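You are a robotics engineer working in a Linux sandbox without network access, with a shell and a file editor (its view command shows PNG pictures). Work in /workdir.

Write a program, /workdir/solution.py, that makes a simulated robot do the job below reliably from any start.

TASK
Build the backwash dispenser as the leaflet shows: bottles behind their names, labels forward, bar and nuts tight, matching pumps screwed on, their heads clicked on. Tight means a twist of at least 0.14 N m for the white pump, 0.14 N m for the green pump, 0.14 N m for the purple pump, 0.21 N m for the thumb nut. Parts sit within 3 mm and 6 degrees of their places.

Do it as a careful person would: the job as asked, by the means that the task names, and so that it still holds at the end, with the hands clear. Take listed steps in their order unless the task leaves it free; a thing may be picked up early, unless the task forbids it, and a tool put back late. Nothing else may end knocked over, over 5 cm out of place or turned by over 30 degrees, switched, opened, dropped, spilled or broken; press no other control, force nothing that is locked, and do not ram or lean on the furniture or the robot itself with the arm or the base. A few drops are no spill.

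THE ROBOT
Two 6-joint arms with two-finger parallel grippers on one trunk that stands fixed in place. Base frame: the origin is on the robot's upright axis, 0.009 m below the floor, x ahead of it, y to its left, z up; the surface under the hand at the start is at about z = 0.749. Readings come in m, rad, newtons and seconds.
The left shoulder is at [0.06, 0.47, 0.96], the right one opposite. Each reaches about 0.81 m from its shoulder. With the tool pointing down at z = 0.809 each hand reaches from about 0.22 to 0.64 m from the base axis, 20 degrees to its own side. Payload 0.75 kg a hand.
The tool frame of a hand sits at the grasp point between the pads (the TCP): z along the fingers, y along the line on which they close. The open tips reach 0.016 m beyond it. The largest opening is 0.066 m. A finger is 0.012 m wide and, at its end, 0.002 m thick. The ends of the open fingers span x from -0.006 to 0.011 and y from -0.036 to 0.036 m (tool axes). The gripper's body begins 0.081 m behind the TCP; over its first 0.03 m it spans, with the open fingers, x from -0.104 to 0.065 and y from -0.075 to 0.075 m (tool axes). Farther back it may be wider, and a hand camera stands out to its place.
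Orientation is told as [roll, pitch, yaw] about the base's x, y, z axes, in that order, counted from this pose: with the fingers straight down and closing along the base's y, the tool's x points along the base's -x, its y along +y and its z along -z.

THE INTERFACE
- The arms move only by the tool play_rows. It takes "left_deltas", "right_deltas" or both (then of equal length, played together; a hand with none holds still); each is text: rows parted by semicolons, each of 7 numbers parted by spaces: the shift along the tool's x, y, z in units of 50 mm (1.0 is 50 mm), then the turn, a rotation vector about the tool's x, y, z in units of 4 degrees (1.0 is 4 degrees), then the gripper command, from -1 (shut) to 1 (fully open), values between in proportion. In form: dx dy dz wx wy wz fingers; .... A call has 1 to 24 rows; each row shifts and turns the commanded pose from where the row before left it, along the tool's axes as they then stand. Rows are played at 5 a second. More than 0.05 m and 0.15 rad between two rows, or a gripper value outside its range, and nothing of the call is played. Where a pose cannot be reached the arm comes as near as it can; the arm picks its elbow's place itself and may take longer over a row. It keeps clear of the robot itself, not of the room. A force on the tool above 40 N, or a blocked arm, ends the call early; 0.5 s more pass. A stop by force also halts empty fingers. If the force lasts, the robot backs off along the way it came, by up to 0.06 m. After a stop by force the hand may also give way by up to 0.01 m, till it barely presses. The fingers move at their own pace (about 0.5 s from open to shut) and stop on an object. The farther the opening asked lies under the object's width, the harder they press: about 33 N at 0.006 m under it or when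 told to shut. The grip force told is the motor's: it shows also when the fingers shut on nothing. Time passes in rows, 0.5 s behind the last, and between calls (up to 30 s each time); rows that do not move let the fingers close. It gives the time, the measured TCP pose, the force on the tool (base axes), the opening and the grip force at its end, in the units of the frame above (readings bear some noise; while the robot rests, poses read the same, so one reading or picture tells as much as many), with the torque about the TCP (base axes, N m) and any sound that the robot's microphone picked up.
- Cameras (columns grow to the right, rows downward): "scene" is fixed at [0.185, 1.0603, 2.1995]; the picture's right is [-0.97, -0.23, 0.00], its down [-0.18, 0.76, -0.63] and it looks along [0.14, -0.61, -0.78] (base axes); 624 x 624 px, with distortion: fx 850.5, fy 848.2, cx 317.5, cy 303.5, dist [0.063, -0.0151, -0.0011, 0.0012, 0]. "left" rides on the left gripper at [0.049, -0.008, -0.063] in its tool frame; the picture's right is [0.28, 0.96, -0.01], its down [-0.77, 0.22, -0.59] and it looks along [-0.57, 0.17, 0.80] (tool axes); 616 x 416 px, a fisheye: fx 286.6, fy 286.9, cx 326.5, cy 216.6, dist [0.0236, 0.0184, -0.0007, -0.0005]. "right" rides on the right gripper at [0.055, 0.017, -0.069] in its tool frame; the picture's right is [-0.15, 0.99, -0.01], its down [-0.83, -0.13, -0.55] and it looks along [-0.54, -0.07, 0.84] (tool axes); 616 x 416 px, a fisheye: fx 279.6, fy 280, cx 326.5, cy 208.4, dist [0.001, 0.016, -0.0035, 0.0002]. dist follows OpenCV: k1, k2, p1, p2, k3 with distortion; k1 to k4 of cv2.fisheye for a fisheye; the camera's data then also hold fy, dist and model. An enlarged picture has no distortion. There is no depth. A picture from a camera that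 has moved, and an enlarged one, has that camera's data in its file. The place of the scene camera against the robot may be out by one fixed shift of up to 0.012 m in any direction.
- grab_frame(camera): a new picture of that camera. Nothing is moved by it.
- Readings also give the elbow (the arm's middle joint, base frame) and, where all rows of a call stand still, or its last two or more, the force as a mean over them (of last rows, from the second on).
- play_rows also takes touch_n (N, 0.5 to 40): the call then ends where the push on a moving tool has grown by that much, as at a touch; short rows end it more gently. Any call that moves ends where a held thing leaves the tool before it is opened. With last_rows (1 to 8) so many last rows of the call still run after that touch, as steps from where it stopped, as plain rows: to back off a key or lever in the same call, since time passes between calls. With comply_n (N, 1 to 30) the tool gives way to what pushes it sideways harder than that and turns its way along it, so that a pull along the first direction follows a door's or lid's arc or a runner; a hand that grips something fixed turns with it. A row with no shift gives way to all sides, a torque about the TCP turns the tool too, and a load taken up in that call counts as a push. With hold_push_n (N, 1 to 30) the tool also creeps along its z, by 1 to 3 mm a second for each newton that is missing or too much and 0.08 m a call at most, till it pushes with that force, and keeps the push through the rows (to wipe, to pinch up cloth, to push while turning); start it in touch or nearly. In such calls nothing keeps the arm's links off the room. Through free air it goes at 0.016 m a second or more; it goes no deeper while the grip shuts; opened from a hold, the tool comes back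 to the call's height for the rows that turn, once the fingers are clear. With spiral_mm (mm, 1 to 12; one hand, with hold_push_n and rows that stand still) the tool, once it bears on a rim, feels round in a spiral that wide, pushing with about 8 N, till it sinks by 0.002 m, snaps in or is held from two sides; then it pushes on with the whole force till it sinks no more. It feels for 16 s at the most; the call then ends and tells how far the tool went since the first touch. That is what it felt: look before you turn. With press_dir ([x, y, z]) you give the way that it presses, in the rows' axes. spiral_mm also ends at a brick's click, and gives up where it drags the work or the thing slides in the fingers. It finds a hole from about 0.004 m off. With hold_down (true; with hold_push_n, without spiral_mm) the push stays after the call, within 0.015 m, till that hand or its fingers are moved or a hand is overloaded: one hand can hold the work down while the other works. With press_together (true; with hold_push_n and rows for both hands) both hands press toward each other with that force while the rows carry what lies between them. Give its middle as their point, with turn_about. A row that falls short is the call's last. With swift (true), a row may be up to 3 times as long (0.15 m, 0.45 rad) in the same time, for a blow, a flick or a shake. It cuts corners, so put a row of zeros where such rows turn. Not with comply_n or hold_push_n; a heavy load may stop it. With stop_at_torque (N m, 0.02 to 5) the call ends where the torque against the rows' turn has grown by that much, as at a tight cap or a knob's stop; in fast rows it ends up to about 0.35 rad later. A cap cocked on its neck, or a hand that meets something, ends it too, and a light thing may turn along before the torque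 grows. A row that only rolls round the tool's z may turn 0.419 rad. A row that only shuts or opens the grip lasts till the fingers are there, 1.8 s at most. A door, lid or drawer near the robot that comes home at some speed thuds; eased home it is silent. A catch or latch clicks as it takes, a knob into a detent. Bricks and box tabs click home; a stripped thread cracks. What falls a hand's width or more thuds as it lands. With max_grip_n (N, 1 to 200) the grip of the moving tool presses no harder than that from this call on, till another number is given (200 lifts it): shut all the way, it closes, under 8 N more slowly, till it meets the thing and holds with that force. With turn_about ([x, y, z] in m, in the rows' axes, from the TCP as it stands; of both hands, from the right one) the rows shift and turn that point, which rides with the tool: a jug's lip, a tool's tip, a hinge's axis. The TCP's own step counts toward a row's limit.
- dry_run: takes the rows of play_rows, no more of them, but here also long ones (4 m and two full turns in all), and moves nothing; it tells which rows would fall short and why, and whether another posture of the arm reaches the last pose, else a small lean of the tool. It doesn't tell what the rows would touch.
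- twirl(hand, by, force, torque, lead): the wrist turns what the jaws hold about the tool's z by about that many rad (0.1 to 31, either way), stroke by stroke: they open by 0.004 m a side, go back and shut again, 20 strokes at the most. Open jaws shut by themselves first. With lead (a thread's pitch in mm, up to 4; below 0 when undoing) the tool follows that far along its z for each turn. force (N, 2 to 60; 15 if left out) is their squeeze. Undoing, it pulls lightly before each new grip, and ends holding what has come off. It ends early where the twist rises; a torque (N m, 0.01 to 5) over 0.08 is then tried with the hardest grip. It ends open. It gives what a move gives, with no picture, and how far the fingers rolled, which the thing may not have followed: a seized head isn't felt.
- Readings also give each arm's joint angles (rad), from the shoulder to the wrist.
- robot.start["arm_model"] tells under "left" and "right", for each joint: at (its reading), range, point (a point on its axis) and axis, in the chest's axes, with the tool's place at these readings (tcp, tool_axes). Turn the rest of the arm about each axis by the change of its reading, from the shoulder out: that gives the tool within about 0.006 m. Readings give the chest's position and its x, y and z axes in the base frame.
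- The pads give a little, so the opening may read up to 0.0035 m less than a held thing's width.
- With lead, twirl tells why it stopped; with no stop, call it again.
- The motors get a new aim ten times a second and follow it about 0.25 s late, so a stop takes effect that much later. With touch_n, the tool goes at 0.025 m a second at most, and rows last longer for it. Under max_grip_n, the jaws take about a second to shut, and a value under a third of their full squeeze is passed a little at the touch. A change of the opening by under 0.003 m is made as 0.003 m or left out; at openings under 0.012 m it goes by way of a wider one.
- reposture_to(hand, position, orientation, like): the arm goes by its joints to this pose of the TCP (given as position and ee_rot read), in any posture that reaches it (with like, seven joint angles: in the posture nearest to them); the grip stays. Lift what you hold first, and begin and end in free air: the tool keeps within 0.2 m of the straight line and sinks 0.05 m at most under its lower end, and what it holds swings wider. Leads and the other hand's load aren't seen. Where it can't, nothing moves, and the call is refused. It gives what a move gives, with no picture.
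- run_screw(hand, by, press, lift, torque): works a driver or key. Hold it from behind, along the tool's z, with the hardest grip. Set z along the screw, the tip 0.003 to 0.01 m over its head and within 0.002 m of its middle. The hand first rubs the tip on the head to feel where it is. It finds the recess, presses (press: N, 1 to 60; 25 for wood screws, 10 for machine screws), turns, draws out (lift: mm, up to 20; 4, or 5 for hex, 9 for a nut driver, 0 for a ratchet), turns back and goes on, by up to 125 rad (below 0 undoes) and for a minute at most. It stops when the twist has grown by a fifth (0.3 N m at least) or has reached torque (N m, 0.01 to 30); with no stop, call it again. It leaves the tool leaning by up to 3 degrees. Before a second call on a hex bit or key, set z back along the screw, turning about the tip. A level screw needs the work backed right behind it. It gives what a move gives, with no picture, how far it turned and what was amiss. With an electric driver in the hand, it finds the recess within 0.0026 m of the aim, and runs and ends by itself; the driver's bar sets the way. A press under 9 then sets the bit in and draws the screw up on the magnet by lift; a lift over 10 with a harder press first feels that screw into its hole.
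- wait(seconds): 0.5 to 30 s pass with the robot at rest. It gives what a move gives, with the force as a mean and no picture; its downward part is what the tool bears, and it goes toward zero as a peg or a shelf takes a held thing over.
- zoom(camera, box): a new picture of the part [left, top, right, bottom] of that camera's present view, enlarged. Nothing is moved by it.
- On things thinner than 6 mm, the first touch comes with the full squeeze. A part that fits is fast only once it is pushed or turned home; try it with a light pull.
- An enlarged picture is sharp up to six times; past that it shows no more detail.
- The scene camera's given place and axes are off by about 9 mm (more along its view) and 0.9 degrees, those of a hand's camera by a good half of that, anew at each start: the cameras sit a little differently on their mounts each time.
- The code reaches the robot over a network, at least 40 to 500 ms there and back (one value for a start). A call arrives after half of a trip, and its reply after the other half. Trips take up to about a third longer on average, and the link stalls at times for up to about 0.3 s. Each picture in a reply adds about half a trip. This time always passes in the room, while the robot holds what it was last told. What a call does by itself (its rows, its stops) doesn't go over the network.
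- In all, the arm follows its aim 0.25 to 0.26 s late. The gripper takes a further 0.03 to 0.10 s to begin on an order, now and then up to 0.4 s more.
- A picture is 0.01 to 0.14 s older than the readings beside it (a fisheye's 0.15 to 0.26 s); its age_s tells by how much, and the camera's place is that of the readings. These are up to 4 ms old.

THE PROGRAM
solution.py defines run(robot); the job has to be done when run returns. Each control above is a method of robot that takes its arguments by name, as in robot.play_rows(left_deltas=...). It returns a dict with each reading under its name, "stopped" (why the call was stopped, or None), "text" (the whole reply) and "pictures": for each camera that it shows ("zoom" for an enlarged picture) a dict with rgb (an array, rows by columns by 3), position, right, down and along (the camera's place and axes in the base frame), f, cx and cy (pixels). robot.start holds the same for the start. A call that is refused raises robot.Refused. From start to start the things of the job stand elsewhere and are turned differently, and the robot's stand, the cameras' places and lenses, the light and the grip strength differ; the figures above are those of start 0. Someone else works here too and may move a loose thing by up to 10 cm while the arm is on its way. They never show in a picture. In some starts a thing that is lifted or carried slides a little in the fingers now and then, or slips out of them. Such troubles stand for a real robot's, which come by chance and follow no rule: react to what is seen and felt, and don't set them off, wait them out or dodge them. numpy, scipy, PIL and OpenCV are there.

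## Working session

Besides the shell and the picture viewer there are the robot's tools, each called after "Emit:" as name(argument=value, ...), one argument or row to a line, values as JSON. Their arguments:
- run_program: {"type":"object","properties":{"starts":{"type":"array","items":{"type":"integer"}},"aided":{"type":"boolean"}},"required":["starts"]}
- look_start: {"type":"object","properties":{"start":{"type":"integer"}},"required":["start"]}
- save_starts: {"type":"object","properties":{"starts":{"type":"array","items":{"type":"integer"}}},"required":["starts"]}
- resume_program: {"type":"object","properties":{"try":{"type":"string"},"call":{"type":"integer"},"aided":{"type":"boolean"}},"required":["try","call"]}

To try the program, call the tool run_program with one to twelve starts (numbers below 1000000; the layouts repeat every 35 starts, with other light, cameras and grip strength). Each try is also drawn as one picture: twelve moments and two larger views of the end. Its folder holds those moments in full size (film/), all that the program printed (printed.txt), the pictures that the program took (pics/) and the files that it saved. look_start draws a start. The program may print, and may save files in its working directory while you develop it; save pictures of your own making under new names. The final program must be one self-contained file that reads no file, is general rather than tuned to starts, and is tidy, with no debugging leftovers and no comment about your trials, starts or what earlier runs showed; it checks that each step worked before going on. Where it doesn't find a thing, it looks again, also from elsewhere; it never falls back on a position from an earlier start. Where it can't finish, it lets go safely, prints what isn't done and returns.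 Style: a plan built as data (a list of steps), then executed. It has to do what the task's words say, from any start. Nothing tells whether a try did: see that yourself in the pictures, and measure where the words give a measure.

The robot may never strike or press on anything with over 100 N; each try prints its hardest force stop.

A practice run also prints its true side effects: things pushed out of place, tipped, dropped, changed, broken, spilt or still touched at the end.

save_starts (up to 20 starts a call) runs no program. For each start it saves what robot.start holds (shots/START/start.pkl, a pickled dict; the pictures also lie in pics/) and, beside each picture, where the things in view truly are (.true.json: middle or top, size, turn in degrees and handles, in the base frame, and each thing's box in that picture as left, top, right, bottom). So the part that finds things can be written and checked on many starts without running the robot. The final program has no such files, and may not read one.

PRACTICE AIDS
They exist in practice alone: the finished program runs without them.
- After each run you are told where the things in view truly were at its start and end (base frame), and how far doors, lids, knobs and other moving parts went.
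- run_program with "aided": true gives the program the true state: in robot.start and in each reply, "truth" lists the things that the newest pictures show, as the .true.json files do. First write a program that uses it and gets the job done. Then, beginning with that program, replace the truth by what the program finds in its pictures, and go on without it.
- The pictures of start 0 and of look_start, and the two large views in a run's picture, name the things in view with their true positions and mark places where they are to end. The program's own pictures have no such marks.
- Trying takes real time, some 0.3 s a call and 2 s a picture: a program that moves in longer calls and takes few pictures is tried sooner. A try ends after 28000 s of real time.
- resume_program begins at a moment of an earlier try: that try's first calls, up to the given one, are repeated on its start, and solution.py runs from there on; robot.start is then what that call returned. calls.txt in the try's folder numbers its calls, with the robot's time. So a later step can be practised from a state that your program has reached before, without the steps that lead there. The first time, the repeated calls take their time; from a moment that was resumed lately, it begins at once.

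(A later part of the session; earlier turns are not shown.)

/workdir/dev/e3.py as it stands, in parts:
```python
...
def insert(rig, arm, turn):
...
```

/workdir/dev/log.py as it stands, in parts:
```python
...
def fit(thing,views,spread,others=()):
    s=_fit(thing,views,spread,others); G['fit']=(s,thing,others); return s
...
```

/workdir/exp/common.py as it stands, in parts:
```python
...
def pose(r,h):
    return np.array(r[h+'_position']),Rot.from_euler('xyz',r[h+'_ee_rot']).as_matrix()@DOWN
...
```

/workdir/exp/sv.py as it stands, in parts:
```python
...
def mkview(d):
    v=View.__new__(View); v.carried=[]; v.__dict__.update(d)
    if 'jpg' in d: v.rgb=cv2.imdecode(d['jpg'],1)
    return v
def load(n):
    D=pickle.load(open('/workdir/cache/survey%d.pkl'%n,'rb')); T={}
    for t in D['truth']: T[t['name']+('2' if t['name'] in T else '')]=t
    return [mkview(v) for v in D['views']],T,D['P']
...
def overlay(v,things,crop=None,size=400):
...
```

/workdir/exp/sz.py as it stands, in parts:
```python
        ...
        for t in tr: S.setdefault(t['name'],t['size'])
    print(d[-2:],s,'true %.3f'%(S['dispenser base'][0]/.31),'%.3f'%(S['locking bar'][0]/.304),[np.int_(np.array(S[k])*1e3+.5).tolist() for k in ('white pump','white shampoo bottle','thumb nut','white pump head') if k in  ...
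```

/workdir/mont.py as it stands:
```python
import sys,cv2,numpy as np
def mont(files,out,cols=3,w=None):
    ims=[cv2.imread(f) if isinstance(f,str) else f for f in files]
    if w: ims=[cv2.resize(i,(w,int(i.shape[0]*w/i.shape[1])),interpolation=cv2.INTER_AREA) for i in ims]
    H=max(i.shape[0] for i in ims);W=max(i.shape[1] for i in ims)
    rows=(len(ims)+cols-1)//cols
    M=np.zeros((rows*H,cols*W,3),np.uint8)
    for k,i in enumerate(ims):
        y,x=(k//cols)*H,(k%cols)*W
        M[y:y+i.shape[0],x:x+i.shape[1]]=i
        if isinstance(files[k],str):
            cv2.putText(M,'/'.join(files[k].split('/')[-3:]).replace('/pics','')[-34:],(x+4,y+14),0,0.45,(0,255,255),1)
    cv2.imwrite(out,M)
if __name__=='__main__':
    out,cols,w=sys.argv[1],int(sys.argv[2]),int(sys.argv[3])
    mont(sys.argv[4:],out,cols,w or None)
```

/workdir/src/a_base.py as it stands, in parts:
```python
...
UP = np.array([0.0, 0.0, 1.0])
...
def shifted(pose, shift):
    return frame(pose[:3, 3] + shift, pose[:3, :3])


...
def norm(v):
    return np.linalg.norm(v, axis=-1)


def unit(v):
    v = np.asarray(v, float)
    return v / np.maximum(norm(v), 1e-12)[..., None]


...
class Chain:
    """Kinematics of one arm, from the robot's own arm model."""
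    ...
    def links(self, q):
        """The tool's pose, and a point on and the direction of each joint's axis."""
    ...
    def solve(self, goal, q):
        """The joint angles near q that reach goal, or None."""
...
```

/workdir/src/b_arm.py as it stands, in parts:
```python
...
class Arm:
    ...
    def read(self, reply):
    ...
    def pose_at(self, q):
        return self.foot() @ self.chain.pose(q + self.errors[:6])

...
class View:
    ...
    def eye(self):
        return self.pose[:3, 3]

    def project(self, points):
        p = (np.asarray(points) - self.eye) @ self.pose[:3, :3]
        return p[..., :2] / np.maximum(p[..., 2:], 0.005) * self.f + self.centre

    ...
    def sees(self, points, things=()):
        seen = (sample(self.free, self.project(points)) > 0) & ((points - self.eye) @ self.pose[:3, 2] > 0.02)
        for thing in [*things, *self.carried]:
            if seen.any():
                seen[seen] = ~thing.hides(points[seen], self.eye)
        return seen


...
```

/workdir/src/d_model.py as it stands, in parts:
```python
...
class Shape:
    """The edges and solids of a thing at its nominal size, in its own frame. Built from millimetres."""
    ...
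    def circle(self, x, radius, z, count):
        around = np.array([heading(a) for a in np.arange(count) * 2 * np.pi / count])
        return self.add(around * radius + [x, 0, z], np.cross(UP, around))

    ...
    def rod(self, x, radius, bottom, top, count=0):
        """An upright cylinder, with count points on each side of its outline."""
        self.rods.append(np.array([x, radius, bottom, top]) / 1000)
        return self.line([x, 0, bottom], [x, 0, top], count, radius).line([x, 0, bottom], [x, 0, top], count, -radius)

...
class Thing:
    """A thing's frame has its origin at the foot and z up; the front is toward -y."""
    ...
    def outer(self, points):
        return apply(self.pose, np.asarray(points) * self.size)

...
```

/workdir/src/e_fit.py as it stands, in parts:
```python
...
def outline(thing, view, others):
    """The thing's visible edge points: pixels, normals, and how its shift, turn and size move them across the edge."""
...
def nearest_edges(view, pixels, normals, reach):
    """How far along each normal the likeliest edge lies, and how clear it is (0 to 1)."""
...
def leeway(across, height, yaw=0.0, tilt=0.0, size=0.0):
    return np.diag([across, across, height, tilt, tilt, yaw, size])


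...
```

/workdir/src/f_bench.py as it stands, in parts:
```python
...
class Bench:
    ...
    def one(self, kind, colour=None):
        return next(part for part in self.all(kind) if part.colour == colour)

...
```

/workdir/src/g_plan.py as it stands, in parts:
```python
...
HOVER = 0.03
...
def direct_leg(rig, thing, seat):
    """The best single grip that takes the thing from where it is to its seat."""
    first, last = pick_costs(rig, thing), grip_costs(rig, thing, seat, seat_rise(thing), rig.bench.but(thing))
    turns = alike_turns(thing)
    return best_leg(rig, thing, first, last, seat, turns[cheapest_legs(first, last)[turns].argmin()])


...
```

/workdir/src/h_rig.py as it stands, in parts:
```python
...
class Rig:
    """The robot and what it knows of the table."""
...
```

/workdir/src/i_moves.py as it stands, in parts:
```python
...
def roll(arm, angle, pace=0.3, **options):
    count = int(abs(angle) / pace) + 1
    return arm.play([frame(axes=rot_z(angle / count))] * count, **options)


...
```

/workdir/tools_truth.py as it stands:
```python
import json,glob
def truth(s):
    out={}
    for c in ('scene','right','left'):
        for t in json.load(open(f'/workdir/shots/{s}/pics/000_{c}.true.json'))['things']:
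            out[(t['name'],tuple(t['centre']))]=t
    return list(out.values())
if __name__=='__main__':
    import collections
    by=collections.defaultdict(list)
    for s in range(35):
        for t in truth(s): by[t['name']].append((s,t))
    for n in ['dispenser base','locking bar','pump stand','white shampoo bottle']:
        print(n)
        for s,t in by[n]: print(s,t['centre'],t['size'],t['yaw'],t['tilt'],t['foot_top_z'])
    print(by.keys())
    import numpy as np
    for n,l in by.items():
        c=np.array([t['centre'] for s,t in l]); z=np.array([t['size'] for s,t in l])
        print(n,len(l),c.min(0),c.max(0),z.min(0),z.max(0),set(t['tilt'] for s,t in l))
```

View /workdir/runs/038_start55/f023.jpg

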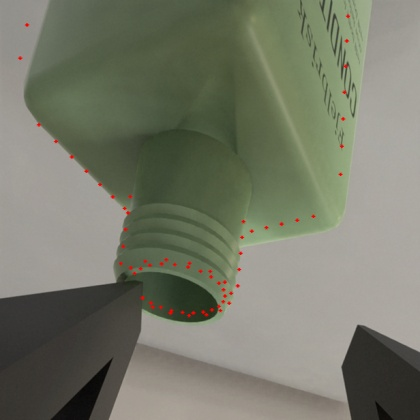

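```bash
cd /workdir && sed -n 1,25p exp/common.py | cut -c1-220; cat exp/t1.py | cut -c1-220; cat exp/sv.py | cut -c1-220; cat > exp/sag.py <<'E'
import sys,glob,pickle,numpy as np
sys.path.insert(0,'/workdir')
exec(''.join(open(f).read() for f in sorted(glob.glob('/workdir/src/[a-b]_*.py'))))
np.set_printoptions(precision=1,suppress=True,linewidth=200)
st=pickle.load(open('/workdir/shots/0/start.pkl','rb')); C=[Chain(st,'right'),Chain(st,'left')]
def lever(c,q):
    T,p,a=c.links(q); hand=T[:3,3]-.12*T[:3,2]
    return np.array([a[j]@np.cross(hand-p[j],-UP) for j in range(6)])
for d in sorted(glob.glob('/workdir/runs/038_start*/raw.npy')):
    R=np.load(d); out=[]
    for h in (0,1):
        X=[];Y=[];S=[]; Z=[]
        for r in R[R[:,1]==h]:
            q,a,m=r[2:8],r[8:14],r[14:20]
            if np.abs(a[:3]).max()>.25 and np.abs(a-m).max()<.15:
                X.append(lever(C[h],q)-lever(C[h],q-m)); Y.append(m-a); S.append(np.sign(m)); Z.append((C[h].pose(q)-C[h].pose(q-m+a))[2,3])
        X,Y,S=map(np.array,(X,Y,S))
        out.append(np.array([np.linalg.lstsq(np.c_[X[:,j],S[:,j]],Y[:,j],rcond=None)[0] for j in (1,2,4)]).T.ravel()*1e3)
    print(d[-10:-8],*out,np.percentile(Z,[2,98])*1e3)
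E
python3 exp/sag.py
```

```text
import numpy as np, pickle, time
from scipy.spatial.transform import Rotation as Rot
np.set_printoptions(precision=4,suppress=True,linewidth=200)
DOWN=np.diag([-1.,1,-1])
J=[0,1,3,4,5,6]
def rv(v): return Rot.from_rotvec(v).as_matrix()
def lg(R): return Rot.from_matrix(R).as_rotvec()
def pose(r,h):
    return np.array(r[h+'_position']),Rot.from_euler('xyz',r[h+'_ee_rot']).as_matrix()@DOWN
class Kin:
    def __init__(s,start,h):
        m=start['arm_model'][h]
        s.at=np.array(m['at'])[J]; s.pt=np.array(m['point'])[J]+[0,0,.96]; s.ax=np.array(m['axis'])[J]
        s.ax/=np.linalg.norm(s.ax,axis=1)[:,None]
        s.p=np.array(m['tcp'])+[0,0,.96]; s.R=Rot.from_matrix(np.array(m['tool_axes']).T).as_matrix(); s.rng=np.array(m['range'])[J]
    def fk(s,q,jac=False):
        R=np.eye(3);t=np.zeros(3);A=[];P=[]
        for i in range(6):
            A.append(R@s.ax[i]);P.append(R@s.pt[i]+t)
            r=rv(s.ax[i]*(q[i]-s.at[i])); t=t+R@(s.pt[i]-r@s.pt[i]); R=R@r
        p=R@s.p+t
        if jac:
            A=np.array(A);P=np.array(P)
            return p,R@s.R,np.vstack([np.cross(A,p-P).T,A.T]),A,P
        return p,R@s.R
exec(open('/workdir/exp/sv.py').read())
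_s=Bench.search
def s2(self,o,k,w):
    r=list(_s(self,o,k,w)); S.extend(r); return r
Bench.search=s2
for n in LAY[int(sys.argv[1])::2]:
    views,T,P=load(n); views=views[-14:]; S=[]
    B=Bench(); B.find_leaflet(P); t=time.time(); B.find_missing(Overhead(views)); TT=tthings(T)
    true=lambda f:any(t.kind==f.kind and norm(t.place-f.place)<.02 for t in TT.values())
    print(n,[str(m) for m in B.missing],all(true(p) for p in B.parts if p.kind!='stud'),' '.join('%s %.2f'%(k,min(s for s,f in S if f.kind==k and true(f))) for k in KINDS if k!='stud'),'FALSE',['%s %.2f'%(f.kind,s) for s
import glob
exec(''.join(open(f).read() for f in sorted(glob.glob('/workdir/src/[a-z]_*.py'))))
import pickle,sys,time; sys.path.insert(0,'/workdir')
from mont import mont
np.set_printoptions(precision=2,suppress=True,linewidth=200)
def mkview(d):
    v=View.__new__(View); v.carried=[]; v.__dict__.update(d)
    if 'jpg' in d: v.rgb=cv2.imdecode(d['jpg'],1)
    return v
def load(n):
    D=pickle.load(open('/workdir/cache/survey%d.pkl'%n,'rb')); T={}
    for t in D['truth']: T[t['name']+('2' if t['name'] in T else '')]=t
    return [mkview(v) for v in D['views']],T,D['P']
LAY=sorted(int(f.split('survey')[-1][:-4]) for f in glob.glob('/workdir/cache/survey*.pkl'))
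def bgr(rgb,g=.8): return np.ascontiguousarray((255*(rgb[...,::-1]/255.)**g).astype(np.uint8))
def tthings(T):
    s=T['dispenser base']['size'][0]/.310; out={}
    for n,t in T.items():
        k='head' if 'head' in n else None if 'stand' in n or 'rest' in n or 'leaflet' in n else [k for k in KINDS if k in n][0]
        if not k: continue
        P=frame(t['centre'][:2]+[t['foot_top_z'][0]],rot_z(np.radians(t['yaw'])))
        if k=='head': P=P@frame([0,.0112*s,0])
        if k=='pump': P[2,3]=t['foot_top_z'][1]-.0342*s
        out[n]=Thing(k,P,s)
    return out
def overlay(v,things,crop=None,size=400):
    im=bgr(v.rgb); im[v.free==0]//=2; im[v.free==0,1]+=40
    pts=np.vstack([outline(t,v,[o for o in things if o is not t])[0] for t in things]); o=np.zeros(2); k=size/im.shape[0]
    if crop is not None:
        p=v.project(crop.outer(crop.shape.points)); h=(p.max(0)-p.min(0)).max()*.6; o=(p.max(0)+p.min(0))/2-h; k=size/2/h
    im=cv2.warpAffine(im,np.array([[k,0,-o[0]*k],[0,k,-o[1]*k]]),(size,size),flags=cv2.INTER_CUBIC)
    for x in (pts-o)*k: cv2.circle(im,tuple((x*16).astype(int)),18,(0,0,255),-1,cv2.LINE_AA,4)
    return im
51 [  8.  -33.  122.6  -9.6  -6.9  -3.3] [  2.9 -10.2 112.4  -9.7  -7.8  -2.1] [-13.1  16.8]
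52 [ 11.9 -11.2  60.1 -14.2  -3.5  -3.6] [-15.4  28.3  57.5 -11.   -6.3  -3.2] [-14.2  21.1]
53 [-20.9 -80.5  20.9 -11.3  -1.3  -6.1] [  -7.7 -245.1  254.5   -8.1   -0.9   -2. ] [-17.4  18.6]
55 [-46.9 -15.5  52.9 -10.5  -3.5  -5. ] [ -3.1 107.7  80.8 -14.   -4.9  -3.6] [-13.7  16.2]
58 [-31.9 -29.   46.6 -10.4  -2.7  -1.9] [ 10.1 -37.3 -41.4 -11.3  -6.4  -3.9] [-12.7  15.8]
59 [ 10.2 -48.4 104.7 -13.6  -4.7  -3.8] [   0.3 -105.    80.8  -16.1  -12.9   -3. ] [-14.1  17.6]
60 [ 15.2 -17.9  91.1 -10.3  -2.1  -1.5] [  19.5 -112.8  172.7  -12.1   -5.5   -2.1] [-14.   23.7]
61 [-23.9  44.2  53.   -9.2  -2.9  -3.4] [   9.4 -160.2  202.9  -11.7   -5.9   -2.4] [-12.1  18.3]
62 [-16.4 -25.  149.  -14.8  -5.2  -2.5] [-4.9 43.7 45.3 -9.9 -0.2 -4.9] [-13.9  20.9]
64 [-26.3 -25.2  57.8 -10.4  -5.3  -3.7] [-17.3 -23.4  24.   -7.6  -5.9  -2.7] [-13.4  16.4]
65 [-32.3 -25.7 124.5 -10.4  -5.9  -1.8] [ 12.9 -65.2 191.6 -13.2  -7.   -0.7] [-12.   21.8]
```

```bash
cd /workdir && cat exp/fake.py | cut -c1-200 | head -40; ls cache/ck | grep '^55_' | tr '\n' ' '; grep STEP runs/038_start55/log.txt | head -7
```

```text
exec(open('exp/sv.py').read())
from tools_truth import truth as truth0
class FR: pass
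class FRig:
    def nearest_arm(self,p): return min(self.arms,key=lambda a:a.distance(p))
def fake(n):
    r=FR(); r.start=pickle.load(open(f'shots/{n}/start.pkl','rb')); rig=FRig(); rig.arms=[Arm(r,h) for h in HANDS]
    f=f'cache/bench{n}.pkl'; B=rig.bench=Bench()
    if n in LAY:
        if not os.path.exists(f):
            V,T,P=load(n); B.find_leaflet(P); O=Overhead(V[-14:]); B.find_things(O); B.find_edges(O); L=B.one('leaflet'); pickle.dump((B.edges,L.pose,L.shape.boxes),open(f,'wb')); B=rig.bench=Bench()
        B.edges,P,bx=pickle.load(open(f,'rb')); sh=Shape(); sh.boxes=bx; B.things.append(Thing('leaflet',P,1,sh))
    T={}
    for t in (load(n)[1].values() if n in LAY else truth0(n)): T[t['name']+('2' if t['name'] in T else '')]=t
    for nm,t in tthings(T).items():
        t.colour=next((c for c in GREENNESS if c in nm),None); B.things.append(t)
    b=B.one('base'); B.height,B.size=b.pose[2,3],b.size
    B.things.append(Thing('rest',B.one('bar').at(0,0,-12),B.size,Shape().rod(0,58,0,10)))
    feet=np.array([p.at(0,0,-100)[:3,3] for p in B.all('pump')]); B.things.append(Thing('stand',frame(feet.mean(0),rot_z(bearing(feet[0]-feet[1]))),B.size,Shape().box([-95,-22,0],[95,22,99]).box([-95,
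    if n not in LAY:
        x=min(t.outer(t.shape.points)[:,0].min() for t in B.things if t.kind in KINDS)-.03; B.edges=np.array([[1,0,-x],[0,1,.57],[0,-1,.57]])
        if 'leaflet' in T: t=T['leaflet']; B.things.append(Thing('leaflet',frame(t['centre'],rot_z(np.radians(t['yaw']))),1,Shape().box(-500*np.array(t['size']),np.array(t['size'])*[500,500,-300])))
        else: B.things.append(Thing('leaflet',frame(),1,Shape().box([720,-200,700],[900,250,800])))
    return rig
import os
K=270
def px(p): return (int((0.6-p[1])*K),int((0.8-p[0])*K))
def plot(rig,ghosts=(),label=''):
    im=np.full((int(.65*K),int(1.2*K),3),235,np.uint8); B=rig.bench
    g=np.stack(np.indices(im.shape[:2]),-1); pl=np.array([.8,.6])-g/K; im[B.in_from_edge(pl)<0]=170
    for y in(.47,-.47): cv2.circle(im,px((.06,y)),int(.552*K),(200,200,120),1)
    for t in B.things:
        col={'green':(0,160,0),'purple':(160,0,160),'white':(255,160,100)}.get(t.colour,{'stand':(0,120,200),'rest':(0,120,200),'bar':(110,110,110),'leaflet':(0,200,255)}.get(t.kind,(0,0,0)))
        for h in(.005,.016): im[t.distance(np.insert(pl,2,B.height+h,-1))<.001]=col
    for i,b in enumerate(ghosts):
        if i%4==0 or i==len(ghosts)-1: cv2.polylines(im,[np.array([px(p) for p in b.outer(np.array([[1,1,0],[1,-1,0],[-1,-1,0],[-1,1,0]])*[.155,.042,0])])],True,(0,0,255) if i==len(ghosts)-1 else (150
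    cv2.putText(im,label,(3,12),0,.4,(0,0,0)); im[-1]=0; im[:,-1]=0
    return im
55_105.5.pkl 55_107.5.pkl 55_1131.1.pkl 55_1161.4.pkl 55_1187.0.pkl 55_1212.7.pkl 55_1264.9.pkl 55_278.3.pkl 55_292.5.pkl 55_308.1.pkl 55_313.1.pkl 55_392.9.pkl 55_421.2.pkl 55_469.9.pkl 55_473.8.pkl 55_518.8.pkl 55_543.8.pkl 55_564.1.pkl 55_609.4.pkl 55_656.4.pkl 55_660.1.pkl 55_859.7.pkl 0/0 STEP 0 find the parts cpu0
61/106 STEP 1 find the bottles' labels cpu20
61/106 STEP 2 bring the base within reach cpu21
186/278 STEP 3 read the names on the base cpu32
193/292 STEP 4 stand the white bottle behind its name cpu33
291/421 STEP 5 stand the green bottle behind its name cpu34
321/474 STEP 5 stand the green bottle behind its name cpu36
```

```bash
cd /workdir && cat > exp/ck.py <<'E'
exec(open('/workdir/exp/sv.py').read())
np.set_printoptions(precision=1,suppress=True,linewidth=200)
class FR: pass
def ckrig(name):
    r=FR(); r.start=pickle.load(open('/workdir/shots/0/start.pkl','rb')); rig=Rig(r); D=pickle.load(open('/workdir/cache/ck/%s.pkl'%name,'rb')); B=rig.bench
    for a,x in zip(rig.arms,D['arms']): a.errors,a.told_mount,a.lead,a.fingers=x
    B.height,B.size,B.edges=D['B']; B.missing=[]
    for n,(P,s,d) in D['fix'].items(): sh=Shape(); sh.__dict__.update(d); B.fixtures[n]=Thing(n,P,s,sh)
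    for t,d in zip(B.parts,D['parts']): t.__dict__.update({**d,'shape':t.shape,'host':None if d['host'] is None else B.parts[d['host']]})
    return rig
E
cat > /tmp/t.py <<'E'
exec(open('/workdir/exp/ck.py').read())
rig=ckrig('55_421.2'); b=rig.bench.one('bottle','green'); leg=direct_leg(rig,b,b.seat); a=leg.arm
goal=shifted(b.pose@leg.grip,UP*HOVER); print(goal[:3,3]*1e3,b.place*1e3,a.solve(goal)*1e3)
R=np.load('/workdir/runs/038_start55/raw.npy')
for r in R[(R[:,0]>288)&(R[:,0]<299)|(R[:,0]>320)&(R[:,0]<327)]: print(int(r[0]),r[1],a.pose_at(r[2:8])[:3,3]*1e3,r[2:8]*1e3,(r[14:20]-r[8:14])*1e3,r[20:])
E
python3 /tmp/t.py
```

```text
[700.  292.  871.1] [702.8 292.9 731.7] [ 393.2  896.9  930.3 -591.8  848.8  990.9]
289 0.0 [310.5 109.2 887.9] [  859.9   524.1  1427.4   230.   1420.6 -2455.6] [-1.5 -2.9  2.4 -1.2 -1.3  1.5] [-0.1  0.  -4.3]
294 0.0 [ 172.7  722.5 1050.7] [-1197.9  -242.7  1864.2    62.9  1560.6   -55.2] [-24.5  20.4  -4.5  27.8   1.9 -33.5] [ 4.  -6.9  1.7]
296 1.0 [698.2 298.3 860.6] [ 389.2  910.2  937.1 -607.   856.3  990.7] [ -3.4  -7.3   9.3 -15.4   8.9  -0.1] [-12.    5.5   2.9]
298 1.0 [ 297.6  449.3 1030.8] [  63.8 -310.6 1993.6   28.9 1583.7   37.1] [  2.9  10.    6.6   4.7 -20.5  -4. ] [ 6.1 -0.6  0.3]
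324 1.0 [694.9 295.5 861.1] [ 394.6  895.1  965.6 -613.5  840.9  997.9] [ -4.  -17.   38.8 -21.5  -4.8   5.8] [-8.9  3.9  2.7]
326 1.0 [ 299.4  450.7 1030.1] [  60.4 -305.4 1991.3   25.8 1579.9   41.8] [ -0.5  15.1   4.3   1.5 -24.3   0.6] [ 7.6 -0.6  1.4]
```

```bash
cd /workdir && cat > /tmp/t.py <<'E'
exec(open('/workdir/exp/sv.py').read())
ims=[]
for n in (7,38,45):
    k,P,s,V=[o for o in pickle.load(open('/workdir/cache/ring%d.pkl'%n,'rb')) if o[0]=='bottle'][0]
    V=[mkview(v) for v in V]; t=Thing('bottle',P,s); print(fit(t,V,leeway(.003,.003,.03)))
    v=V[1]; fit(t,[v],leeway(.0007,.0003,.01))
    sh=Shape().rod(0,11.7,108,118,5).rod(0,11.0,89,108,5).circle(0,11.6,108,30).circle(0,9.3,118,24).circle(0,10.6,118,16).circle(0,11,89.4,30)
    u=Thing('bottle',t.pose,s,sh); ims.append(overlay(v,[u],u,520))
mont(ims,'/workdir/v/a.jpg',3)
E
python3 /tmp/t.py
```

```text
0.7365954504090162
0.7091083886868199
0.7128551627145175
```

View /workdir/v/a.jpg

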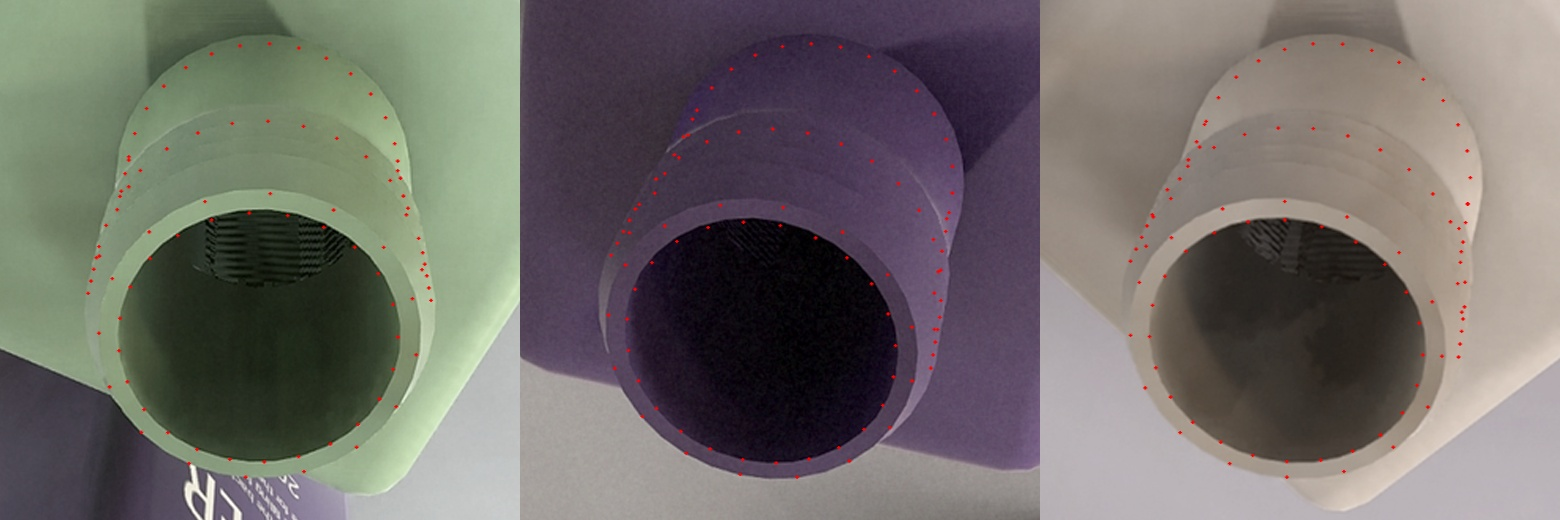

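```bash
cd /workdir && cat > /tmp/t.py <<'E'
exec(open('/workdir/exp/sv.py').read())
D=[]
for n in (7,38,45):
    k,P,s,V=[o for o in pickle.load(open('/workdir/cache/ring%d.pkl'%n,'rb')) if o[0]=='bottle'][0]
    V=[mkview(v) for v in V]; t=Thing('bottle',P,s); fit(t,V,leeway(.003,.003,.03)); D.append((t,V))
for r,z in ((9.3,118),(10.6,118),(12,106.5),(11.8,89.4)):
  out=[]
  for t,V in D:
    x=np.array([r,z,0,0.])
    for it in range(6):
        A=[];b=[]
        for v in V:
            f=lambda x:v.project(t.outer(Shape().circle(0,x[0],x[1],90).points+[x[2]/1e3,x[3]/1e3,0]))
            p=f(x); n=unit(np.roll(p,-1,0)-np.roll(p,1,0))[:,::-1]*[1,-1]; ok=v.sees(t.outer(Shape().circle(0,x[0],x[1],90).points),[t])
            o,c=nearest_edges(v,p,n,8 if it<2 else 4); w=ok*c/(1+(o/1.5)**2)**.5
            A.append(np.array([np.sum((f(x+e*.1)-p)*n,1)*10 for e in np.eye(4)]).T*w[:,None]); b.append(o*w)
        x+=np.linalg.lstsq(np.vstack(A),np.concatenate(b),rcond=None)[0]
    out.append(x)
  print(*out)
for r,z0,z1 in ((11.8,91,104),(12,107,115)):
  out=[]
  for t,V in D:
    O=[]
    for v in V:
        u=Thing('bottle',t.pose,t.size,Shape().rod(0,r,z0,z1,12)); p,n,e=outline(u,v,[]); o,c=nearest_edges(v,p,n,6)
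        O+=list((o*np.sign(np.sum(n*(p-p.mean(0)),1))/norm(e[:,:3])*1e3)[c>.3])
    out.append(r+np.median(O))
  print(np.array(out))
E
python3 /tmp/t.py
```

```text
[  9.32 117.95  -0.04  -0.04] [  9.35 117.91  -0.05  -0.04] [  9.39 117.81   0.01   0.03]
[ 10.69 117.91  -0.03  -0.04] [ 10.72 117.91  -0.06  -0.06] [ 10.78 117.76  -0.01   0.02]
[ 11.97 106.37  -0.02  -0.04] [ 12.01 105.8    0.12  -0.06] [ 12.06 105.94  -0.01   0.07]
[11.9  90.48  0.02 -0.02] [11.95 90.29 -0.02 -0.05] [12.01 90.18  0.01  0.04]
[11.72 11.78 11.81]
[11.88 11.91 11.98]
```

```bash
cd /workdir && for s in 59 58 62 64 65 52; do W=100 N=40 ./lg 038 $s 900 2000 'snap|home.*head|J.*head' | sed -E 's/^[0-9]+ //; s/pump head//; s/home //; s/ head True//; s/!! heard: //' | tr '\n' ';'; echo; done; W=230 ./lg 038 59 1180 1290 'lower|fit|snap|seated|home' | head -16
```

```text
snap;white [0.4 -0.3 -1.1 3.4 -2.7 1829.1];snap;green [0.3 0.1 -0.5 12.1 -4.4 -8.7];snap;purple [0.1 -0. -1.1 8.6 -0.1 -5.1];J white  [-74.7 -11.1 1.9] 0 5;J green  [-0.4 -10.4 -0.] 0 0;J purple  [75.5 -10.8 -0.] 0 0;
snap;white [0.2 -0.1 -0.4 0.6 1.2 -13.7];snap;green [-0.1 0.2 -0.6 -8.2 8.9 -4.6];snap;purple [0.1 0.1 -0.1 0.1 3.7 20.7];J white  [-75.2 -11.5 -0.7] 0 0;J green  [-0.2 -10.7 -0.7] 0 0;J purple  [74. -9.1 -0.7] 1 0;
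snap;white [0.2 0. -0.2 6.4 -6.2 6.7];snap;green [0.2 0.1 0.3 27.1 -36.9 -173.8];snap;purple [-0.2 0.3 -0.2 3.6 13.9 7.4];J white  [-73.7 -9.9 -0.1] 0 0;J green  [0.8 -11.4 0.8] 0 1;J purple  [75.1 -11. -0.1] 0 0;
snap;white [0.1 0.6 -0.2 19.3 -13.2 62.4];snap;green [0.3 0. -0.4 16.5 -20.6 -29.];snap;purple [0.1 -0.1 -0.7 12.7 -11. 19.8];J white  [-75. -9. 0.3] -1 0;J green  [0. -9.7 0.3] 1 0;J purple  [74.6 -11.2 0.3] 1 1;
snap;white [0.1 -0.1 -0.2 4.3 -1. -20.7];snap;green [0.2 0.5 -0.2 -5.3 12.5 16.2];snap;purple [-0.3 0.2 -0.4 19.2 -6.9 19.9];J white  [-74.5 -11.6 0.9] -1 0;J green  [0.3 -10.3 0.9] 0 0;J purple  [76. -9.3 0.9] 2 0;
snap;white [0.3 0.1 -0.3 9.9 -16.7 -0.9];snap;green [0.2 0.1 -0.1 6.2 -15. 0.2];snap;purple [0.3 0.1 -0.8 5.3 -21.4 29.6];J white  [-74.7 -9.8 -0.6] -1 0;J green  [0.2 -10.4 -0.6] 0 0;J purple  [75.1 -12. 0.3] 1 0;
1180 fit#123 white pump 0.67 [-0.2 0.7 0.2 0. 0. 0.] [308.8 39.5 858.3] y-53.4 t0.0 T[307 34 831] y-39 t0
1181 fit#124 white head 0.70 [-0.1 0.4 -0.6 -5.4 0.5 1.7] [309.3 39.6 889.8] y-53.3 t0.2 T[298 28 900] y-54 t0
1181 fit#125 white head 0.70 [0. -0. -0. -1.2 -0.1 0.5] [309.3 39.6 889.8] y-53.2 t0.3 T[298 28 900] y-54 t0
1181 seated white head True [0.5 0.1 5.1 -3.8 -3.5 3.6]
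1188 fit#126 white pump 0.78 [0.7 0.5 0.2 0. 0. 0.] [309.4 40. 858.5] y-53.4 t0.0 T[307 34 831] y-39 t0
1189 fit#127 white head 0.75 [-0.3 -0.3 -0. -0.5 8.9 3.2] [309.7 39.8 890.] y-53.1 t0.4 T[298 28 900] y-54 t0
1189 fit#128 white head 0.66 [0. -0. -0.1 -1.4 2.4 -23.1] [309.7 39.8 889.8] y48.8 t0.6 T[298 28 900] y-54 t0
1189 seated white head True [0.3 -0.2 5. 3.1 10.6 1783.7]
1195 lower m0.0 8.7/6.6 2.3/4.5 0.6/2.9 0.2/2.9 0.7/2.0 0.7/0.2 F [3.7 -7.5 6.8]
1200 !! heard: snap
1210 fit#129 white pump 0.59 [0.9 -1.1 -0.3 0. 0. 0.] [310.4 38.9 858.2] y-53.4 t0.0 T[308 33 831] y-39 t0
1210 fit#130 white head 0.65 [0.3 -0.2 -2.6 9.4 -6.9 45.4] [310.8 38.6 883.4] y51.4 t0.2 T[299 27 894] y-55 t0
1210 home white head True [0.4 -0.3 -1.1 3.4 -2.7 1829.1]
1212 fit#131 white pump 0.77 [-0.4 -0.2 0.1 0. 0. 0.] [309.9 38.7 858.3] y-53.4 t0.0 T[308 33 831] y-39 t0
1213 fit#132 white head 0.58 [0. 0.2 0.2 -4.2 4.7 30.6] [310.4 38.6 883.8] y53.1 t0.3 T[299 27 894] y-55 t0
1213 fit#133 white head 0.65 [-0. -0. -0.1 -1.1 3.8 10.4] [310.4 38.6 883.7] y40.9 t0.5 T[299 27 894] y-55 t0
```

```bash
cd /workdir && W=150 ./lg 038 59 1214 1300 'grasp|seated|roll|STEP'; cd runs/038_start59; python3 ../../mont.py /workdir/v/a.jpg 4 380 f125.jpg f127.jpg f128.jpg f133.jpg
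```

```text
1224 grasp w23.5 g33 [309.1 36.7 918.4] T[298 25 893] y-55 t10
1225 roll 1.64 M0.07 [309.7 39. 918.6]
1230 seated white head True [-1. 0.8 -0.8 -6.9 -34.1 -1595.1]
1233 seated white head True [-0.6 1.1 0.3 -11.8 -51.1 -1550.]
1245 grasp w24.0 g33 [310. 39.7 909.1] T[301 43 893] y-144 t9
1252 seated white head True [-1.2 -0.5 -0.6 29.2 -19.4 7.7]
1252 STEP 14 click the green head on cpu48
1269 grasp w23.0 g33 [296.9 -307.5 758.1] T[277 -309 746] y-105 t0
```

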